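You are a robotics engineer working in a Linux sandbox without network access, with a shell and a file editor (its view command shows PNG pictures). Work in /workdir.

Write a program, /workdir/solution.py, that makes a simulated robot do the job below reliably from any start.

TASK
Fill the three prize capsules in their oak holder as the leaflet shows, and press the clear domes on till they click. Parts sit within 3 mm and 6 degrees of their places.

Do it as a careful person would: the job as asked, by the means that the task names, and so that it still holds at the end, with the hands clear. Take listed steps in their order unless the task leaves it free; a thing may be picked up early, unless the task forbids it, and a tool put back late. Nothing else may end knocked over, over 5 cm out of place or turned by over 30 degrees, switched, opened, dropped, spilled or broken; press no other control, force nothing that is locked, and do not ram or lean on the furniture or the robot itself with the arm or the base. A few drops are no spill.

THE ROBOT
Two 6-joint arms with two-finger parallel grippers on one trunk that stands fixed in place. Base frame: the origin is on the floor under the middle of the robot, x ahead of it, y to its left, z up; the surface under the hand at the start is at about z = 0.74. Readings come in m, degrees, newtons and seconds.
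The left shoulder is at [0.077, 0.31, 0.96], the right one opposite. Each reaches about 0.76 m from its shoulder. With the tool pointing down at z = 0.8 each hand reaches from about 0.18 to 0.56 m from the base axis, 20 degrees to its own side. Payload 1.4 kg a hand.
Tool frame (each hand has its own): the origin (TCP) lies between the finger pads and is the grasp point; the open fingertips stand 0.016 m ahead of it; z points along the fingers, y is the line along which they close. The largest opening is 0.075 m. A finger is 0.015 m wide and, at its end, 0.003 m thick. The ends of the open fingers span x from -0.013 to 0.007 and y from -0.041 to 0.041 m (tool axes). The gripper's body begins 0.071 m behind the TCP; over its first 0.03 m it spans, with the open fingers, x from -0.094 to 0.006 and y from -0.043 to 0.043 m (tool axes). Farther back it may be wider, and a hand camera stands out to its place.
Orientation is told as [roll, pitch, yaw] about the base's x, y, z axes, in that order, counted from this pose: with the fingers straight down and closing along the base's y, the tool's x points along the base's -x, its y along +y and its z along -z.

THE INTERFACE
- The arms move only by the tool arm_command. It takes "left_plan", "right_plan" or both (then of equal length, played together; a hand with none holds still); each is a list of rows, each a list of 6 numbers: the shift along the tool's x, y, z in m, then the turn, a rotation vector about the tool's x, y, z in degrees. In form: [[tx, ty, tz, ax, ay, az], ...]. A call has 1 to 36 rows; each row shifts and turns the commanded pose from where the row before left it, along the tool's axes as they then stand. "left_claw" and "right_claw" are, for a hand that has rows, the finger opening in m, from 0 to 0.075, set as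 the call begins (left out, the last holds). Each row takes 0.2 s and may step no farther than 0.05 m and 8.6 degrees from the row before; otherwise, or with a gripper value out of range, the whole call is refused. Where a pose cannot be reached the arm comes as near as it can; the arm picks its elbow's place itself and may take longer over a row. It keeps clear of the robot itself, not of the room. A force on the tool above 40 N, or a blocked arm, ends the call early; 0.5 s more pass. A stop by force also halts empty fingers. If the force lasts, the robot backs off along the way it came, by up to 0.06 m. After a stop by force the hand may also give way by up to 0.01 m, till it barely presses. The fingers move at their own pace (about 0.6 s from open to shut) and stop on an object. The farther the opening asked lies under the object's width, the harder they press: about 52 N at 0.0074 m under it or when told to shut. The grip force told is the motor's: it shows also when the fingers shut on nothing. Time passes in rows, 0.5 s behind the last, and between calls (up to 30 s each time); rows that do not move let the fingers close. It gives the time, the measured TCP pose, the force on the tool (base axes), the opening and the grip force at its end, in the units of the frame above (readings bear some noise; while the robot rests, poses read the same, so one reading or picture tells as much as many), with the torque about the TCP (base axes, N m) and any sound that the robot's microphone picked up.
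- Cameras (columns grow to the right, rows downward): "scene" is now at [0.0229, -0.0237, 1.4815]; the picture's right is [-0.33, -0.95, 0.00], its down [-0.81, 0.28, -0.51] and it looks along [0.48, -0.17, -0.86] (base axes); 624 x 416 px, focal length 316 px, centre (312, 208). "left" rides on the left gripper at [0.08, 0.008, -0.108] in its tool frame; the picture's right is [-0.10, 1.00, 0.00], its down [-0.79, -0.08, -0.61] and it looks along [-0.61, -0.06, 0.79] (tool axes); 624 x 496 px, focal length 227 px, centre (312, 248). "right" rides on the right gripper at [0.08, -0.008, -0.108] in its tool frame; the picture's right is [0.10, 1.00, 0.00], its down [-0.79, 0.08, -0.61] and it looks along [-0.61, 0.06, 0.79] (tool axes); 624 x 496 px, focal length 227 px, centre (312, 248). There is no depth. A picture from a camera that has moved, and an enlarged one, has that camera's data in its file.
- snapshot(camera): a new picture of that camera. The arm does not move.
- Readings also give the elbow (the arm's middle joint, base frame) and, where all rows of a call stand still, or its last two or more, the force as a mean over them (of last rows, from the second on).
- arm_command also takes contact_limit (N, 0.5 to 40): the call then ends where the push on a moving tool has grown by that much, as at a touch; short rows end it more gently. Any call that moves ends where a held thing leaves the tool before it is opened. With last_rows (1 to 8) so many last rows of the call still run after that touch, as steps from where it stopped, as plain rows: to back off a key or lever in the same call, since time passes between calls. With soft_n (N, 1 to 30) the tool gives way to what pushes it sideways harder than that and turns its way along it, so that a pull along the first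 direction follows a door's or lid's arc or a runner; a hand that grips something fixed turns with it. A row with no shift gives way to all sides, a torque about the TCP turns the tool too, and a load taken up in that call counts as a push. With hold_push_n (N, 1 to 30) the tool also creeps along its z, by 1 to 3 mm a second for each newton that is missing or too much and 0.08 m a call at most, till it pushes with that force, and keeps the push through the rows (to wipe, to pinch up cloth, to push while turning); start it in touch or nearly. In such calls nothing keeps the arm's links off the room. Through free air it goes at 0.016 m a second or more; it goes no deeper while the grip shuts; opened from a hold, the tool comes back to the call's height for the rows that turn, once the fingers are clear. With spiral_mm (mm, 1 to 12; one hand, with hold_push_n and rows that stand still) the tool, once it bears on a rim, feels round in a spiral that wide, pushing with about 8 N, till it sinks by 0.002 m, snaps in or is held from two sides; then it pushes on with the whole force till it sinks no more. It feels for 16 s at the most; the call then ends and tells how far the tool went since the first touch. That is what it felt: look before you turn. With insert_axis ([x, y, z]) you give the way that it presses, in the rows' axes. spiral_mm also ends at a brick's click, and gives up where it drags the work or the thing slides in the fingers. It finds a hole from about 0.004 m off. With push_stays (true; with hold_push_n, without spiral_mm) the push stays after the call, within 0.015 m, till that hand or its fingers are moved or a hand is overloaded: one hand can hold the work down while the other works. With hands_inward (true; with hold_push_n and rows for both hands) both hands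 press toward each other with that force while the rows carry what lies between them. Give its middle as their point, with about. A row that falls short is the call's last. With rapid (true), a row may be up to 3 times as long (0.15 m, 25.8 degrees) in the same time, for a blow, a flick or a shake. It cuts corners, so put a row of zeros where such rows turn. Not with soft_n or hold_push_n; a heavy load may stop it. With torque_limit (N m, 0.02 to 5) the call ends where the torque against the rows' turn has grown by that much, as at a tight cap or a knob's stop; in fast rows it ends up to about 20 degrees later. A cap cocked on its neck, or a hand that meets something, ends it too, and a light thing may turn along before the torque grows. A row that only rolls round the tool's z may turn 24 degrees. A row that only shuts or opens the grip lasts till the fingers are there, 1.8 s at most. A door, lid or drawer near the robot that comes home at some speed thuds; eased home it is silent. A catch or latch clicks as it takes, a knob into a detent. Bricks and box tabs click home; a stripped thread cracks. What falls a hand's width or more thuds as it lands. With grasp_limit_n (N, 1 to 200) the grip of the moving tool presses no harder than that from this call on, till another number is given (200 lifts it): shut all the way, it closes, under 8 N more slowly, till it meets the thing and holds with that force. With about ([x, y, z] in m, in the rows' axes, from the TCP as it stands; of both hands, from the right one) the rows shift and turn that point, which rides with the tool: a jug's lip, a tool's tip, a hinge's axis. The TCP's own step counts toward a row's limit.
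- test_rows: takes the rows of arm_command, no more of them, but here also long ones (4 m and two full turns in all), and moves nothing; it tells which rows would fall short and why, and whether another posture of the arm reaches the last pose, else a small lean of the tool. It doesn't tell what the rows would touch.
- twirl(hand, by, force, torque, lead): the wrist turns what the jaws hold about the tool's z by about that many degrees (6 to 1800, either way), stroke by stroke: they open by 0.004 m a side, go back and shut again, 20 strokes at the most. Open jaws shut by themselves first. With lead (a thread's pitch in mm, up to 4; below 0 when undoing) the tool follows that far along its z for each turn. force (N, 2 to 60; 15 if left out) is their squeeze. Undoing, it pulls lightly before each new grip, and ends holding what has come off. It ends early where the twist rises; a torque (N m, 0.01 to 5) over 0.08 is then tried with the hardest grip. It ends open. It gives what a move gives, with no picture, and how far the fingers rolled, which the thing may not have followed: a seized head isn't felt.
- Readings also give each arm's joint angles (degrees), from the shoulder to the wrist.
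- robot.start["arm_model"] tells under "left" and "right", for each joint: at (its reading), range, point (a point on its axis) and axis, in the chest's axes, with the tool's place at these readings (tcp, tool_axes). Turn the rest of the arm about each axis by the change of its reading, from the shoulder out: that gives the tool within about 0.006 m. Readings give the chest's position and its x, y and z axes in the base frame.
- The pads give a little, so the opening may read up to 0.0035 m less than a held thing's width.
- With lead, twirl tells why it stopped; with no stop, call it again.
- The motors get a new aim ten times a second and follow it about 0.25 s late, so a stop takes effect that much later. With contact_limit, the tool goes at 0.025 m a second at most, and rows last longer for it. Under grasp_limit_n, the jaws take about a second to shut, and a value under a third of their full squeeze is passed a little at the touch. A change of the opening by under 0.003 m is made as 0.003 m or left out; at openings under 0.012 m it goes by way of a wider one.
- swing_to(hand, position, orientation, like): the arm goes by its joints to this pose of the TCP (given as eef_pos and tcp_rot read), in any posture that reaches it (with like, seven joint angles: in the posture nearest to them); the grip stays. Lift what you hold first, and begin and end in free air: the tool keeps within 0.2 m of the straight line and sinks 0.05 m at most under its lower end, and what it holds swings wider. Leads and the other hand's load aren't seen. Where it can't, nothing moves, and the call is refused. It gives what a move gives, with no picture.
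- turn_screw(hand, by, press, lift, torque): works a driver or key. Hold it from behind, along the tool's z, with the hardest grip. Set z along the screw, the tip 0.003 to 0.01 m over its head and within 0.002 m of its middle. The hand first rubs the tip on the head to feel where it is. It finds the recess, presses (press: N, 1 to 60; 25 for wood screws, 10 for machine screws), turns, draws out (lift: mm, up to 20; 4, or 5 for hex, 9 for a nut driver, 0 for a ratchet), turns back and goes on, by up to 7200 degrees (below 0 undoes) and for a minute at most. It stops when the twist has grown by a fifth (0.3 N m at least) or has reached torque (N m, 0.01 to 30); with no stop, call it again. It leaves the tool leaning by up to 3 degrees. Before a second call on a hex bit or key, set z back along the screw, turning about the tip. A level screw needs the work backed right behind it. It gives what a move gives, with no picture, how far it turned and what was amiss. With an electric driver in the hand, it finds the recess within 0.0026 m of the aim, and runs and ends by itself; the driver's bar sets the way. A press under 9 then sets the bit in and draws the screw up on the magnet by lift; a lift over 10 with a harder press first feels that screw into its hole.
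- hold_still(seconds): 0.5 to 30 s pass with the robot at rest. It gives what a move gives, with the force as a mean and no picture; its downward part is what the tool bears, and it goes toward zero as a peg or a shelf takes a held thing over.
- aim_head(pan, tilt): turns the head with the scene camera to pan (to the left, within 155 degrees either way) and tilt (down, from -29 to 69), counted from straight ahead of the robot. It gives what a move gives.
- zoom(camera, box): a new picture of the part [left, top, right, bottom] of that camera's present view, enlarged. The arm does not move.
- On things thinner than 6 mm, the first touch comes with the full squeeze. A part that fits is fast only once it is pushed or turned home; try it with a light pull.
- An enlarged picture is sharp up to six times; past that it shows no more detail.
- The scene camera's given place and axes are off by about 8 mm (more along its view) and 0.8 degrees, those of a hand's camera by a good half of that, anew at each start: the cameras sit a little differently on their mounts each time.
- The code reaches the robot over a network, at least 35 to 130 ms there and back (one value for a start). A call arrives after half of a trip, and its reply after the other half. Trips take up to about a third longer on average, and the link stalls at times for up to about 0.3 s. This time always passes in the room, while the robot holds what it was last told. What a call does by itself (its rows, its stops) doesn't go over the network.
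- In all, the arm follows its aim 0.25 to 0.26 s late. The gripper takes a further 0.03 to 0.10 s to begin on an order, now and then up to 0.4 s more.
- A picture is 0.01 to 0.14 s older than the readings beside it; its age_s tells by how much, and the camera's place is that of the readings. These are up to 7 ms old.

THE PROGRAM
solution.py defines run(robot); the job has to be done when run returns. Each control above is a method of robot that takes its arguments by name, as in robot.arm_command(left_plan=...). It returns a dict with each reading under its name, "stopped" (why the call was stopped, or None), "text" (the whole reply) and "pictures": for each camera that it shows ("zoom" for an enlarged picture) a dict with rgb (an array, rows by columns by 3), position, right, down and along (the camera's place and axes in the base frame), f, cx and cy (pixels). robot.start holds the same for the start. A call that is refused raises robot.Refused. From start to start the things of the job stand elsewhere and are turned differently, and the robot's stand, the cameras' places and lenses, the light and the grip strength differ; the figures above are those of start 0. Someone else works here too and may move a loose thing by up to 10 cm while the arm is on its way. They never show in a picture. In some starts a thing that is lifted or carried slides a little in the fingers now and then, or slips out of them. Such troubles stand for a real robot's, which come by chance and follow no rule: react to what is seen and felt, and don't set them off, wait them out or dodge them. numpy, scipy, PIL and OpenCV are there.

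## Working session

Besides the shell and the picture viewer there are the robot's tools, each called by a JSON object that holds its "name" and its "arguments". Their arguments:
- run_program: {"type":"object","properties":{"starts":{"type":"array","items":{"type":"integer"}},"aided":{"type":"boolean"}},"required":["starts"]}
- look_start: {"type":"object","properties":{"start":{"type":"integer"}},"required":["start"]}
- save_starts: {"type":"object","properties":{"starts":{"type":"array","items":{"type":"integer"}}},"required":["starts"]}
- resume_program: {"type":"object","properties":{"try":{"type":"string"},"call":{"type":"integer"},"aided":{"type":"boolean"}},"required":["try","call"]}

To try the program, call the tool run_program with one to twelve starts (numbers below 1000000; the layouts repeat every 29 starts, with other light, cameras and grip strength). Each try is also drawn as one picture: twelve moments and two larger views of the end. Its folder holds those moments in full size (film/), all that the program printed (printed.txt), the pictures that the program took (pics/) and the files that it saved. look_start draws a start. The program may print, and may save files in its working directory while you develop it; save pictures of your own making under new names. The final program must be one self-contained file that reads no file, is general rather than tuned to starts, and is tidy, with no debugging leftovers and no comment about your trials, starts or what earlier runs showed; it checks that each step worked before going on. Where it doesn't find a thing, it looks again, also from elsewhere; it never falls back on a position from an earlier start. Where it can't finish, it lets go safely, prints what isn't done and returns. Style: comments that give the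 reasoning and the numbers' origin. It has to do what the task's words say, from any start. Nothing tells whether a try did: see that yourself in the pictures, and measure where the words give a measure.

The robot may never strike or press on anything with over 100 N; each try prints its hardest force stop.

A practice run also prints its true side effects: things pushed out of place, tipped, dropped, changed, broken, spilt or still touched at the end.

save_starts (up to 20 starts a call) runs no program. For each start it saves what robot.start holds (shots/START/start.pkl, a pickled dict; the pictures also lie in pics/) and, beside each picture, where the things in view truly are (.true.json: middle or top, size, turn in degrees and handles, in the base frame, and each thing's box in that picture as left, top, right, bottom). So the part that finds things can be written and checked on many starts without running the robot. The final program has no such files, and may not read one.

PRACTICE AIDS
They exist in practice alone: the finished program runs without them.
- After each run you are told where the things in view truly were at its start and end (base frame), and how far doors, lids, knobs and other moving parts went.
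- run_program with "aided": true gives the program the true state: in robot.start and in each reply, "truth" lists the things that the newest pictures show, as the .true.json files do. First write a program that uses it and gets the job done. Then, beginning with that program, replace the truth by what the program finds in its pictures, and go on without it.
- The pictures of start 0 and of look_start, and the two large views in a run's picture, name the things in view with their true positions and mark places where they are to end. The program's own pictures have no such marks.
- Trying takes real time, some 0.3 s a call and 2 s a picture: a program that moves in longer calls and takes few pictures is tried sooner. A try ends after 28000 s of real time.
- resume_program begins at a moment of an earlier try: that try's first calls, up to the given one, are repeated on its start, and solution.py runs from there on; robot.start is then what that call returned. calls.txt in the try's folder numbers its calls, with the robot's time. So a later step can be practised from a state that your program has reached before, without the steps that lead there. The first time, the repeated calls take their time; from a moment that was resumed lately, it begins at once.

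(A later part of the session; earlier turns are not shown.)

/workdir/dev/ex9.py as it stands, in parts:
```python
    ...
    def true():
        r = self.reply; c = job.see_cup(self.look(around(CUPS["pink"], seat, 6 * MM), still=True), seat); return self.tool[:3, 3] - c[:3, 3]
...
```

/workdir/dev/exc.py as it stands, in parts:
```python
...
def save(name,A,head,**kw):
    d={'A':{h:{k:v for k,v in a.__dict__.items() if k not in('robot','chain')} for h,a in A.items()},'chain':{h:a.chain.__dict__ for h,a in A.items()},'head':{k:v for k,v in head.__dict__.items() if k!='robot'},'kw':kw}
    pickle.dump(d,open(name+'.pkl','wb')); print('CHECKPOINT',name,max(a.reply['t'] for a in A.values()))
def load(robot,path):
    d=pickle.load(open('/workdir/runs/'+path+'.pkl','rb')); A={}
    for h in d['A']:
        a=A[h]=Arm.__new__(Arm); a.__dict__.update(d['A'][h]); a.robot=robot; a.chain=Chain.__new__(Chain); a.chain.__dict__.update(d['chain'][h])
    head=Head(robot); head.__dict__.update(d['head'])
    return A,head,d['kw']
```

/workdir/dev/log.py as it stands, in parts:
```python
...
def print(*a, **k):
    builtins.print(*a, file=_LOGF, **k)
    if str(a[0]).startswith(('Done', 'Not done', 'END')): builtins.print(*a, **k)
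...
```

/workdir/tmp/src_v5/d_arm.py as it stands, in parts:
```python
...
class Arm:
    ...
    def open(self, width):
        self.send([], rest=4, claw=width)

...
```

```bash
cd /workdir && for r in 067_start111 067_start104; do echo == $r; awk '/== fit_dome/{p=1} p' runs/$r/log.txt | grep -E "achieve|FORCED|Trying|!!|carry|covered|settle -> False|charm_in|turn_cup|slide " | cut -c1-150 | head -70; done
```

```text
== 067_start111
achieve == fit_dome star pink cup   (call 489, t 865, cpu 66)
   covered -> False TRUTH [0.315, 0.008, 0.754] yaw 266 tilt 0
   [130] charm_in head: rel cup [-0.3  0.7] yaw 1.0 TRUTH [0.461, 0.196, 0.76] yaw 0 tilt 0 cup [0.46, 0.196, 0.765] ya
carry dome at [326.   2. 740.] put_dome left cost 0.5 lean 20 goal [473.1 189.9] yaw 33  (call 494, t 865, cpu 68)
   [136] carry/put_dome/see_holder holder sup 0.92 vis 0.55 off [ 0.5  1.1 -0.2  0.   0.   0.2] at [473.9 116.  739.8] yaw 0.3
FORCED OFF [3. 0. 0.]
   covered -> True TRUTH [0.461, 0.195, 0.788] yaw -72 tilt 0
   [141] achieve/fit_dome/sight dome sup 0.78 vis 1.00 off [ 1.4 -0.2  0.3 -0.1 -0.   0. ] at [474.5 189.7 773.3] yaw 0.2
   [143] charm_in hand: rel cup [ 0.5 -1.9] yaw 6.0 TRUTH [0.462, 0.193, 0.76] yaw 6 tilt 0 cup [0.461, 0.195, 0.765] y
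   !! call 542 arm_command None ['heard: snap']
   covered -> True TRUTH [0.46, 0.194, 0.787] yaw -72 tilt 0
   [145] achieve/fit_dome/sight dome sup 0.77 vis 1.00 off [ 0.1 -1.  -0.3 -0.  -0.1 -0. ] at [473.2 188.9 772.7] yaw 0.2
   [147] charm_in hand: rel cup [-0.3 -2.6] yaw 8.0 TRUTH [0.461, 0.192, 0.76] yaw 7 tilt 0 cup [0.46, 0.194, 0.765] ya
turn_cup -8.0  (call 555, t 983, cpu 76)
   covered -> True TRUTH [0.461, 0.194, 0.787] yaw -80 tilt 0
   [149] achieve/fit_dome/sight dome sup 0.84 vis 1.00 off [ 0.5 -0.3  0.1 -0.  -0.1 -0. ] at [473.7 189.6 773.1] yaw 0.2
   [151] charm_in hand: rel cup [ 0.3 -1.9] yaw 0.0 TRUTH [0.461, 0.193, 0.76] yaw 0 tilt 0 cup [0.461, 0.194, 0.765] y
achieve == fit_dome heart green cup   (call 579, t 1026, cpu 80)
   covered -> False TRUTH [0.461, 0.194, 0.787] yaw -80 tilt 0
   [152] charm_in head: rel cup [ 0.  -0.9] yaw 5.0 TRUTH [0.46, 0.119, 0.76] yaw 2 tilt 0 cup [0.46, 0.12, 0.765] yaw
   [156] charm_in hand: rel cup [ 0.5 -0.8] yaw 1.0 TRUTH [0.46, 0.119, 0.76] yaw 2 tilt 0 cup [0.46, 0.12, 0.765] yaw
slide [-0.5  0.8] green cup  (call 590, t 1045, cpu 81)
   [160] charm_in hand: rel cup [-0.4 -0.5] yaw 1.0 TRUTH [0.459, 0.12, 0.76] yaw 2 tilt 0 cup [0.46, 0.12, 0.765] yaw
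   [162] charm_in head: rel cup [-0.4 -0.9] yaw 1.0 TRUTH [0.459, 0.12, 0.76] yaw 2 tilt 0 cup [0.46, 0.12, 0.765] yaw
carry dome at [ 514. -213.  740.] put_dome right cost 1.4 lean 28 goal [473.4 114.9] yaw 34  (call 616, t 1087, cpu 86)
   [168] carry/put_dome/see_holder holder sup 1.00 vis 0.42 off [-0.6  1.5 -0.4  0.1  0.1  0.3] at [472.8 116.4 739.6] yaw 0.4
FORCED OFF [0. 4. 0.]
   covered -> True TRUTH [0.462, 0.135, 0.784] yaw 94 tilt 39
   [173] achieve/fit_dome/sight dome sup 0.52 vis 1.00 off [-8.  -2.3  0.3 -0.1  0.   0. ] at [465.4 112.7 773.3] yaw 0.2
   [175] charm_in hand: rel cup [-1.2 -0.9] yaw 3.0 TRUTH [0.459, 0.12, 0.76] yaw 2 tilt 0 cup [0.46, 0.12, 0.765] yaw
carry dome at [473.4 125.4 773. ] set_down left cost 1.2 lean 20 goal [350.   0.] yaw 37  (call 654, t 1164, cpu 92)
   covered -> False TRUTH [0.461, 0.194, 0.787] yaw -80 tilt 0
   [180] charm_in head: rel cup [-3.  -2.4] yaw 7.0 TRUTH [0.457, 0.117, 0.76] yaw 7 tilt 0 cup [0.459, 0.12, 0.765] ya
   [184] charm_in hand: rel cup [-1.5 -2. ] yaw 7.0 TRUTH [0.457, 0.117, 0.76] yaw 7 tilt 0 cup [0.459, 0.12, 0.765] ya
slide [1.5 2. ] green cup  (call 684, t 1224, cpu 96)
   [188] charm_in hand: rel cup [-0.7 -1.4] yaw 7.0 TRUTH [0.46, 0.118, 0.76] yaw 7 tilt 0 cup [0.461, 0.12, 0.765] ya
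slide [1.  1.8] green cup  (call 708, t 1260, cpu 98)
   [192] charm_in hand: rel cup [ 0.3 -0.6] yaw 7.0 TRUTH [0.461, 0.119, 0.76] yaw 7 tilt 0 cup [0.461, 0.12, 0.765] ya
turn_cup -7.0  (call 729, t 1292, cpu 100)
   [196] charm_in hand: rel cup [0.8 0.1] yaw -4.0 TRUTH [0.461, 0.119, 0.76] yaw 0 tilt 0 cup [0.461, 0.119, 0.765] y
turn_cup 4.0  (call 747, t 1321, cpu 102)
   [200] charm_in hand: rel cup [ 0.8 -0.2] yaw 1.0 TRUTH [0.461, 0.119, 0.76] yaw 3 tilt 0 cup [0.461, 0.12, 0.765] ya
   [202] charm_in head: rel cup [ 0.6 -0.6] yaw 1.0 TRUTH [0.461, 0.119, 0.76] yaw 3 tilt 0 cup [0.461, 0.12, 0.765] ya
carry dome at [348.   1. 740.] put_dome left cost 0.4 lean 20 goal [473.4 114.9] yaw 22  (call 780, t 1375, cpu 106)
   [208] carry/put_dome/see_holder holder sup 0.99 vis 0.56 off [ 0.4  1.2 -0.3 -0.1 -0.1  0. ] at [473.8 116.1 739.7] yaw 0.2
   covered -> True TRUTH [0.461, 0.12, 0.788] yaw 172 tilt 0
   [213] achieve/fit_dome/sight dome sup 0.81 vis 1.00 off [ 0.9  0.3  0.4 -0.1  0.   0. ] at [474.3 115.2 773.4] yaw 0.2
   [215] charm_in hand: rel cup [ 0.9 -0.6] yaw 4.0 TRUTH [0.461, 0.119, 0.76] yaw 3 tilt 0 cup [0.461, 0.12, 0.765] ya
   !! call 836 arm_command None ['heard: snap']
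   covered -> True TRUTH [0.46, 0.12, 0.787] yaw 172 tilt 0
   [217] achieve/fit_dome/sight dome sup 0.70 vis 1.00 off [-0.5 -0.1  0.4  0.1  0.   0. ] at [472.9 114.9 773.4] yaw 0.2
   [219] charm_in hand: rel cup [ 0.3 -0.4] yaw 3.0 TRUTH [0.46, 0.119, 0.76] yaw 3 tilt 0 cup [0.46, 0.12, 0.765] yaw
achieve == fit_dome flower blue cup   (call 849, t 1508, cpu 116)
   covered -> False TRUTH [0.46, 0.12, 0.787] yaw 172 tilt 0
   [220] charm_in head: rel cup [0.3 0.3] yaw 2.0 TRUTH [0.46, 0.046, 0.76] yaw 0 tilt 0 cup [0.461, 0.045, 0.765] y
carry dome at [ 433. -196.  740.] put_dome right cost 0.7 lean 20 goal [473.6  39.9] yaw 24  (call 856, t 1518, cpu 119)
   [226] carry/put_dome/see_holder holder sup 0.97 vis 0.47 off [-1.2  0.5 -0.  -0.   0.1  0.1] at [472.2 115.4 740. ] yaw 0.3
FORCED OFF [-4.5 -4.5  0. ]
   covered -> True TRUTH [0.453, 0.031, 0.784] yaw -52 tilt 38
   [231] achieve/fit_dome/sight dome sup 0.67 vis 1.00 off [-5.1 -9.3 -0.3  0.1 -0.1 -0. ] at [468.6  30.6 772.7] yaw 0.2
   [233] charm_in hand: rel cup [-0.7 -0.6] yaw 0.0 TRUTH [0.459, 0.045, 0.76] yaw 0 tilt 0 cup [0.46, 0.044, 0.765] ya
carry dome at [468.1  30.4 773. ] set_down right cost 0.7 lean 20 goal [350.   0.] yaw -13  (call 903, t 1606, cpu 125)
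   covered -> False TRUTH [0.46, 0.12, 0.787] yaw 172 tilt 0
   [238] charm_in head: rel cup [-1.4  0.1] yaw -1.0 TRUTH [0.458, 0.046, 0.76] yaw -2 tilt 0 cup [0.459, 0.045, 0.765] y
carry dome at [344.  -3. 740.] put_dome left cost 0.4 lean 20 goal [473.6  39.9] yaw 15  (call 933, t 1671, cpu 129)
   [244] carry/put_dome/see_holder holder sup 1.00 vis 0.31 off [ 0.2  1.1 -0.2 -0.1  0.1  0.1] at [473.6 116.1 739.8] yaw 0.3
   covered -> True TRUTH [0.459, 0.046, 0.788] yaw -50 tilt 0
   [249] achieve/fit_dome/sight dome sup 0.75 vis 1.00 off [-0.6  1.1  0.4  0.   0.1  0. ] at [473.   41.1 773.4] yaw 0.2
   [251] charm_in hand: rel cup [-1.7  0.7] yaw -146.0 TRUTH [0.459, 0.047, 0.76] yaw -3 tilt 0 cup [0.459, 0.046, 0.765] y
   !! call 986 arm_command None ['heard: snap']
== 067_start104
achieve == fit_dome star pink cup   (call 628, t 1148, cpu 97)
   covered -> False TRUTH [0.513, -0.135, 0.754] yaw 199 tilt 0
   [142] charm_in head: rel cup [-1.2 -0.9] yaw 2.0 TRUTH [0.51, 0.094, 0.76] yaw 0 tilt 0 cup [0.51, 0.094, 0.765] ya
carry dome at [ 450. -145.  740.] put_dome left cost 1.1 lean 28 goal [521.1  98.2] yaw 25  (call 633, t 1148, cpu 100)
   [148] carry/put_dome/see_holder holder sup 0.90 vis 0.57 off [ 0.6  1.8  0.3 -0.   0.2  0.1] at [521.8  25.  740.3] yaw 0.2
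FORCED OFF [3. 0. 0.]
   covered -> True TRUTH [0.51, 0.095, 0.788] yaw 38 tilt 0
   [153] achieve/fit_dome/sight dome sup 0.64 vis 1.00 off [ 0.6 -0.2  0.3 -0.1 -0.4  0. ] at [521.7  98.  773.3] yaw 0.1
   [155] charm_in hand: rel cup [ 1.7 -0.3] yaw 2.0 TRUTH [0.514, 0.095, 0.76] yaw 2 tilt 0 cup [0.511, 0.095, 0.765] y
   !! call 687 arm_command None ['heard: snap']
   covered -> True TRUTH [0.51, 0.094, 0.787] yaw 40 tilt 0
   [157] achieve/fit_dome/sight dome sup 0.67 vis 1.00 off [-0.4 -0.8  0.3 -0.1 -0.3 -0. ] at [520.7  97.3 773.3] yaw 0.1
   [159] charm_in hand: rel cup [2.1 1.2] yaw 2.0 TRUTH [0.513, 0.095, 0.76] yaw 2 tilt 0 cup [0.51, 0.094, 0.765] ya
achieve == fit_dome heart green cup   (call 700, t 1283, cpu 114)
   covered -> False TRUTH [0.51, 0.094, 0.787] yaw 40 tilt 0
   [160] charm_in head: rel cup [ 2.  -0.1] yaw 0.0 TRUTH [0.512, 0.02, 0.76] yaw 0 tilt 0 cup [0.511, 0.02, 0.765] ya
carry dome at [ 629. -302.  740.] put_dome right cost 1.4 lean 28 goal [521.2  23.2] yaw 35  (call 707, t 1295, cpu 117)
   [166] carry/put_dome/see_holder holder sup 1.00 vis 0.46 off [ 0.5  0.7 -0.1 -0.1 -0.   0.1] at [521.7  23.9 739.9] yaw 0.2
FORCED OFF [0. 4. 0.]
   covered -> True TRUTH [0.51, 0.02, 0.788] yaw -88 tilt 0
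   [171] achieve/fit_dome/sight dome sup 0.63 vis 1.00 off [ 0.1  0.1  0.3 -0.1 -0.3  0. ] at [521.4  23.2 773.3] yaw 0.1
   [173] charm_in hand: rel cup [-1.2  2.5] yaw -3.0 TRUTH [0.508, 0.022, 0.76] yaw -1 tilt 0 cup [0.51, 0.021, 0.765] ya
carry dome at [521.2  23.2 773. ] set_down left cost 0.6 lean 20 goal [350.   0.] yaw -15  (call 747, t 1370, cpu 124)
   covered -> False TRUTH [0.51, 0.094, 0.787] yaw 40 tilt 0
   [178] charm_in head: rel cup [-2.   2.1] yaw 0.0 TRUTH [0.508, 0.023, 0.76] yaw -2 tilt 0 cup [0.51, 0.021, 0.765] ya
   [182] charm_in hand: rel cup [-1.1  1.3] yaw -3.0 TRUTH [0.508, 0.023, 0.76] yaw -2 tilt 0 cup [0.51, 0.021, 0.765] ya
slide [ 1.1 -1.3] green cup  (call 781, t 1434, cpu 127)
   [186] charm_in hand: rel cup [-0.   0.9] yaw -3.0 TRUTH [0.509, 0.022, 0.76] yaw -2 tilt 0 cup [0.51, 0.021, 0.765] ya
slide [ 0.  -1.2] green cup  (call 799, t 1469, cpu 130)
   [190] charm_in hand: rel cup [ 2.1 -0.3] yaw -3.0 TRUTH [0.513, 0.02, 0.76] yaw -2 tilt 0 cup [0.51, 0.02, 0.765] yaw
slide [-2.7  0.1] green cup  (call 818, t 1505, cpu 132)
   [194] charm_in hand: rel cup [0.3 1.3] yaw -3.0 TRUTH [0.511, 0.022, 0.76] yaw -1 tilt 0 cup [0.511, 0.02, 0.765] ya
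slide [-1. -2.] green cup  (call 842, t 1550, cpu 134)
   [198] charm_in hand: rel cup [ 1.6 -0.7] yaw -1.0 TRUTH [0.513, 0.019, 0.76] yaw -1 tilt 0 cup [0.511, 0.02, 0.765] ya
slide [-2.9  0.3] green cup  (call 868, t 1596, cpu 137)
   [202] charm_in hand: rel cup [-1.8  0.6] yaw -2.0 TRUTH [0.509, 0.021, 0.76] yaw -1 tilt 0 cup [0.511, 0.02, 0.765] ya
slide [ 1.1 -1.2] green cup  (call 889, t 1637, cpu 140)
   [206] charm_in hand: rel cup [-1.2  0.4] yaw -2.0 TRUTH [0.51, 0.02, 0.76] yaw -1 tilt 0 cup [0.511, 0.02, 0.765] ya
slide [ 1.  -1.2] green cup  (call 908, t 1674, cpu 142)
   [210] charm_in hand: rel cup [-1.5  0.6] yaw -2.0 TRUTH [0.51, 0.021, 0.76] yaw -1 tilt 0 cup [0.511, 0.02, 0.765] ya
slide [ 1.8 -1.5] green cup  (call 927, t 1710, cpu 145)
   [214] charm_in hand: rel cup [-3.   1.5] yaw -2.0 TRUTH [0.508, 0.022, 0.76] yaw -1 tilt 0 cup [0.511, 0.02, 0.765] ya
slide [ 4.3 -2.9] green cup  (call 948, t 1751, cpu 147)
   [218] charm_in hand: rel cup [-1.8  0.9] yaw -2.0 TRUTH [0.509, 0.021, 0.76] yaw -1 tilt 0 cup [0.511, 0.02, 0.765] ya
slide [ 3.7 -2.6] green cup  (call 974, t 1798, cpu 150)
   [222] charm_in hand: rel cup [ 0.9 -0.6] yaw -1.0 TRUTH [0.512, 0.019, 0.76] yaw 0 tilt 0 cup [0.511, 0.019, 0.765] y
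   [224] charm_in head: rel cup [ 1.1 -0.5] yaw -1.0 TRUTH [0.512, 0.019, 0.76] yaw 0 tilt 0 cup [0.511, 0.019, 0.765] y
carry dome at [351.  -2. 740.] put_dome left cost 0.6 lean 20 goal [521.2  23.2] yaw 15  (call 1010, t 1865, cpu 154)
   [230] carry/put_dome/see_holder holder sup 1.00 vis 0.50 off [ 0.3  0.5 -0.5 -0.2  0.1  0.1] at [521.6  23.7 739.5] yaw 0.2
   covered -> True TRUTH [0.511, 0.019, 0.788] yaw -89 tilt 0
   [235] achieve/fit_dome/sight dome sup 0.60 vis 1.00 off [ 1.8 -1.3  0.  -0.1 -0.3  0. ] at [523.   21.9 773. ] yaw 0.1
   [237] charm_in hand: rel cup [ 2.1 -1.2] yaw -1.0 TRUTH [0.512, 0.019, 0.76] yaw 0 tilt 0 cup [0.511, 0.019, 0.765] y
   !! call 1059 arm_command None ['heard: snap']
   covered -> True TRUTH [0.511, 0.02, 0.787] yaw -86 tilt 0
   [239] achieve/fit_dome/sight dome sup 0.62 vis 1.00 off [ 0.3  0.2  0.  -0.   0.2 -0. ] at [521.5  23.4 773. ] yaw 0.1
   [241] charm_in hand: rel cup [ 2.3 -0.6] yaw -1.0 TRUTH [0.512, 0.019, 0.76] yaw 0 tilt 0 cup [0.511, 0.02, 0.765] ya
achieve == fit_dome flower blue cup   (call 1074, t 1992, cpu 163)
   covered -> False TRUTH [0.511, 0.02, 0.787] yaw -86 tilt 0
   [242] charm_in head: rel cup [-2.   0.6] yaw 2.0 TRUTH [0.508, -0.053, 0.76] yaw 0 tilt 0 cup [0.509, -0.055, 0.765] 
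carry dome at [ 525. -131.  740.] put_dome right cost 1.1 lean 24 goal [521.4 -51.8] yaw -42  (call 1082, t 2004, cpu 166)
   [248] carry/put_dome/see_holder holder sup 1.00 vis 0.47 off [ 0.1  0.3 -0.5 -0.1 -0.   0.1] at [521.4  23.4 739.5] yaw 0.2
FORCED OFF [-4.5 -4.5  0. ]
   covered -> False TRUTH [0.511, 0.02, 0.787] yaw -86 tilt 0
   [253] charm_in head: rel cup [-1.5  0.7] yaw 2.0 TRUTH [0.508, -0.053, 0.76] yaw 0 tilt 0 cup [0.51, -0.054, 0.765] y
carry dome at [460. -91. 740.] put_dome right cost 0.6 lean 20 goal [521.4 -51.8] yaw 11  (call 1119, t 2067, cpu 172)
carry upturned dome at [450.  -89.  740.8] hand_over right cost 1.2 lean 20 goal [450. -89.] yaw -0  (call 1122, t 2078, cpu 173)
   [257] carry/hand_over/sight dome sup 0.39 vis 1.00 off [10.2 -6.1 -8.5 -0.9 -1.9 -0. ] at [10.2 -6.1 -8.5] yaw 0.0
Trying again: the left hand doesn't get hold of the dome
   covered -> False TRUTH [0.511, 0.02, 0.787] yaw -86 tilt 0
   [261] charm_in head: rel cup [-1.5  0.7] yaw 2.0 TRUTH [0.508, -0.053, 0.76] yaw 0 tilt 0 cup [0.51, -0.054, 0.765] y
```

```bash
cd /workdir && cp -r src tmp/src_v6 && awk 'length>120{print FILENAME":"FNR": "length}' src/*.py; ls shots | wc -l; ls shots/0 shots/0/pics; ls looks 2>/dev/null | head; ls; python3 -c "
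import json;print(json.load(open('shots/0/pics/000_scene.true.json'))[:3])" 2>&1 | head -20
```

```text
src/e_table.py:52: 121
src/e_table.py:53: 124
src/e_table.py:103: 121
src/e_table.py:212: 124
src/e_table.py:215: 121
src/g_job.py:36: 122
src/g_job.py:116: 123
src/g_job.py:124: 128
src/g_job.py:279: 125
src/g_job.py:406: 135
29
shots/0:
pics
start.pkl

shots/0/pics:
000_left.json
000_left.png
000_left.true.json
000_right.json
000_right.png
000_right.true.json
000_scene.json
000_scene.png
000_scene.true.json
dev
mont.py
pics
runs
shots
solution.py
src
start0
t1.py
t10.py
t11.py
t12.py
t13.py
t14.py
t15.py
t16.py
t17.py
t18.py
t19.py
t2.py
t20.py
t21.py
t22.py
t23.py
t24.py
t25.py
t26.py
t27.py
t28.py
t29.py
t3.py
t30.py
t31.py
t32.py
t33.py
t34.py
t35.py
t36.py
t37.py
t38.py
t39.py
t4.py
t40.py
t41.py
t42.py
t43.py
t44.py
t45.py
t46.py
t47.py
t48.py
t49.py
t5.py
t50.py
t51.py
t52.py
t53.py
t54.py
t55.py
t56.py
t57.py
t58.py
t59.py
t6.py
t60.py
t61.py
t62.py
t63.py
t64.py
t65.py
t66.py
t67.py
t68.py
t69.py
t7.py
t70.py
t71.py
t72.py
t73.py
t74.py
t75.py
t76.py
t77.py
t78.py
t79.py
t8.py
t9.py
tab.py
tmp
Traceback (most recent call last):
  File "<string>", line 2, in <module>
    import json;print(json.load(open('shots/0/pics/000_scene.true.json'))[:3])
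                      ~~~~~~~~~~~~~~~~~~~~~~~~~~~~~~~~~~~~~~~~~~~~~~~~~~~^^^^
KeyError: slice(None, 3, None)
```

```bash
cd /workdir && python3 - <<'E'
import glob,re,json,numpy as np,cv2
from PIL import Image
seen={}
for r in sorted(glob.glob('runs/0[3-6]*_start*')):
    s=int(r.split('start')[1])%29
    fs=sorted(glob.glob(r+'/pics/*_zoom.png'),key=lambda f:int(f.split('/')[-1].split('_')[0]))
    if len(fs)>20: seen[s]=fs
print(sorted(seen))
d=json.load(open('shots/0/pics/000_scene.true.json'));print(d.keys() if isinstance(d,dict) else '')
E
python3 - <<'E'
from PIL import Image
import numpy as np
ims=[np.array(Image.open(f'/workdir/shots/{s}/pics/000_scene.png').convert('RGB').resize((416,277))) for s in range(0,29,2)]
W=np.vstack([np.hstack(ims[i:i+3]) for i in range(0,15,3)]);Image.fromarray(W).save('/workdir/tmp/m.png')
E
```

```text
[0, 1, 2, 3, 6, 7, 8, 9, 10, 11, 12, 13, 14, 15, 16, 17, 18, 19, 20, 21, 22, 23, 24, 25, 26, 27, 28]
dict_keys(['time_s', 'things'])
```

View /workdir/tmp/m.png

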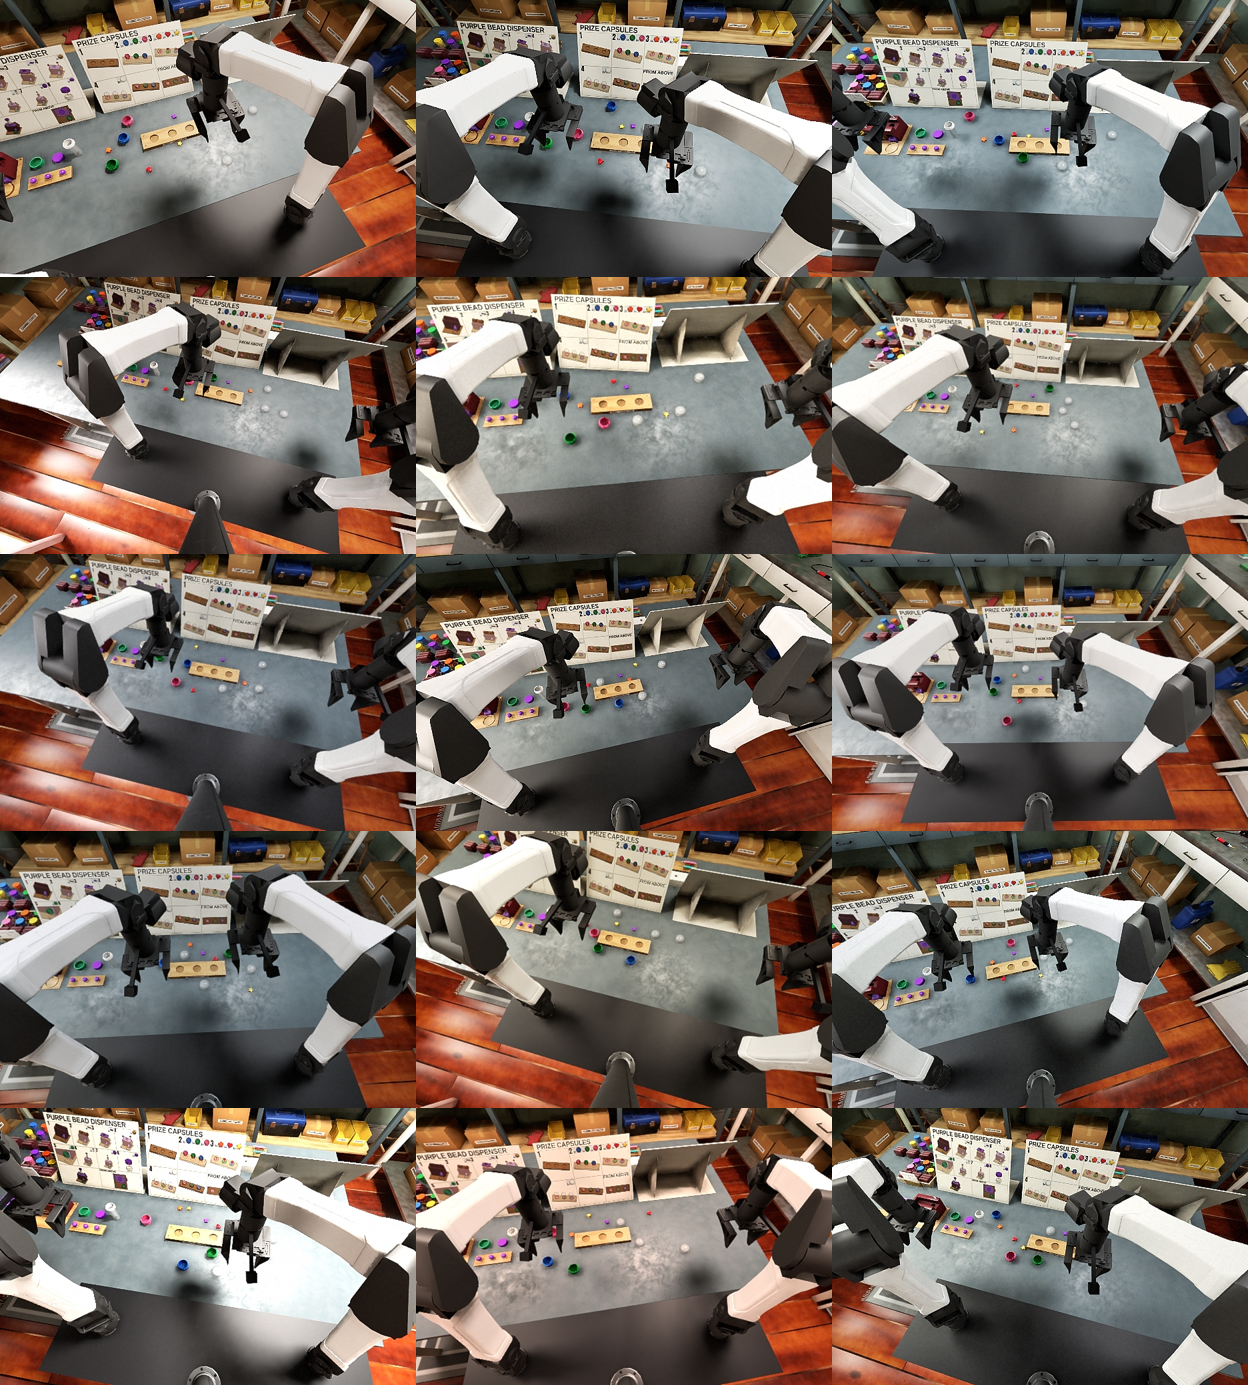

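```bash
cd /workdir && ls runs | awk -F_ '{c[$1]=c[$1]" "substr($2,6)} END{for(k in c) print k":"c[k]}' | sort | head -20; python3 - <<'E'
import glob,json,numpy as np,cv2
from PIL import Image
best={}
for r in sorted(glob.glob('runs/0*_start*')):
    s=int(r.split('start')[1])%29
    for f in sorted(glob.glob(r+'/pics/*.json'),key=lambda f:int(f.split('/')[-1].split('_')[0]))[:40]:
        if 'true' in f: continue
        m=json.load(open(f))
        if m['position'][2]<1.2: continue
        R=np.c_[m['right'],m['down'],m['along']];p=np.array(m['position'])
        l=(np.array([[.78,.1,.95]])-p)@R;u=np.array([m['cx'],m['cy']])+m['f']*l[0,:2]/l[0,2]
        if 0<u[0]<624 and 30<u[1]<390 and m['f']>best.get(s,(0,))[0]: best[s]=(m['f'],f)
for s in sorted(best): print(s,round(best[s][0]),best[s][1])
E
```

```text
002: 1
004: 0
005: 0
006: 0
007: 28
008: 29 30 31 32 33 34 35 36 37 38 39 40
009: 0 1 2
010: 0 1
011: 0
012: 0
013: 0
014: 0 1
015: 0
016: 0
017: 0
018: 0
019: 0
020: 1 10 4 5
021: 1
022: 1
0 1879 runs/004_start0/pics/006_zoom.json
1 267 runs/008_start30/pics/000_scene.json
2 323 runs/009_start2/pics/000_scene.json
3 315 runs/008_start32/pics/000_scene.json
4 304 runs/020_start4/pics/000_scene.json
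5 268 runs/008_start34/pics/000_scene.json
6 262 runs/008_start35/pics/000_scene.json
7 316 runs/042_start7/pics/000_scene.json
8 818 runs/031_start8/pics/248_zoom.json
9 306 runs/008_start38/pics/000_scene.json
10 252 runs/020_start10/pics/000_scene.json
11 303 runs/008_start40/pics/000_scene.json
12 251 runs/042_start12/pics/000_scene.json
13 267 runs/042_start13/pics/000_scene.json
14 240 runs/042_start14/pics/000_scene.json
15 260 runs/043_start15/pics/000_scene.json
16 304 runs/052_start103/pics/000_scene.json
17 307 runs/030_start17/pics/000_scene.json
18 289 runs/043_start18/pics/000_scene.json
19 296 runs/029_start19/pics/000_scene.json
20 260 runs/052_start107/pics/000_scene.json
21 285 runs/052_start108/pics/000_scene.json
22 312 runs/052_start109/pics/000_scene.json
23 320 runs/030_start23/pics/000_scene.json
24 297 runs/044_start24/pics/000_scene.json
25 316 runs/044_start25/pics/000_scene.json
26 291 runs/044_start26/pics/000_scene.json
27 253 runs/058_start114/pics/000_scene.json
28 276 runs/007_start28/pics/000_scene.json
```

```bash
cd /workdir && python3 - <<'E'
import glob,json,numpy as np,cv2
from PIL import Image
best={}
for r in sorted(glob.glob('runs/0[2-6]*_start*')):
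    s=int(r.split('start')[1])%29
    fs=sorted(glob.glob(r+'/pics/*_scene.png'),key=lambda f:int(f.split('/')[-1].split('_')[0]))
    for f in fs[1:]:
        m=json.load(open(f[:-3]+'json'))
        if abs(m['along'][1])<.05 and abs(m['along'][2]+.848)<.03: best[s]=(f,m,r)
print(sorted(best))
ims=[]
for s in sorted(best):
    f,m,r=best[s]; im=np.array(Image.open(f).convert('RGB'))
    R=np.c_[m['right'],m['down'],m['along']];p=np.array(m['position'])
    # the board is the whitest large patch in the upper half; rectify a fixed upright window
    ys=np.linspace(.45,-.2,400);zs=np.linspace(1.06,.76,180)
    Y,Z=np.meshgrid(ys,zs);P=np.dstack([.74+(Z-.74)*.35,Y,Z]);l=(P-p)@R;u=np.array([m['cx'],m['cy']])+m['f']*l[...,:2]/l[...,2:]
    t=cv2.remap(im,np.float32(u),None,cv2.INTER_CUBIC);cv2.putText(t,str(s),(3,14),0,.5,(255,0,0),2);ims.append(t)
while len(ims)%4: ims.append(ims[0]*0)
Image.fromarray(np.vstack([np.hstack(ims[i:i+4]) for i in range(0,len(ims),4)])).save('tmp/m.png')
E
```

```text
[0, 1, 2, 3, 4, 5, 6, 7, 8, 9, 10, 11, 12, 13, 14, 15, 16, 17, 18, 19, 20, 21, 22, 23, 24, 25, 26, 27, 28]
```

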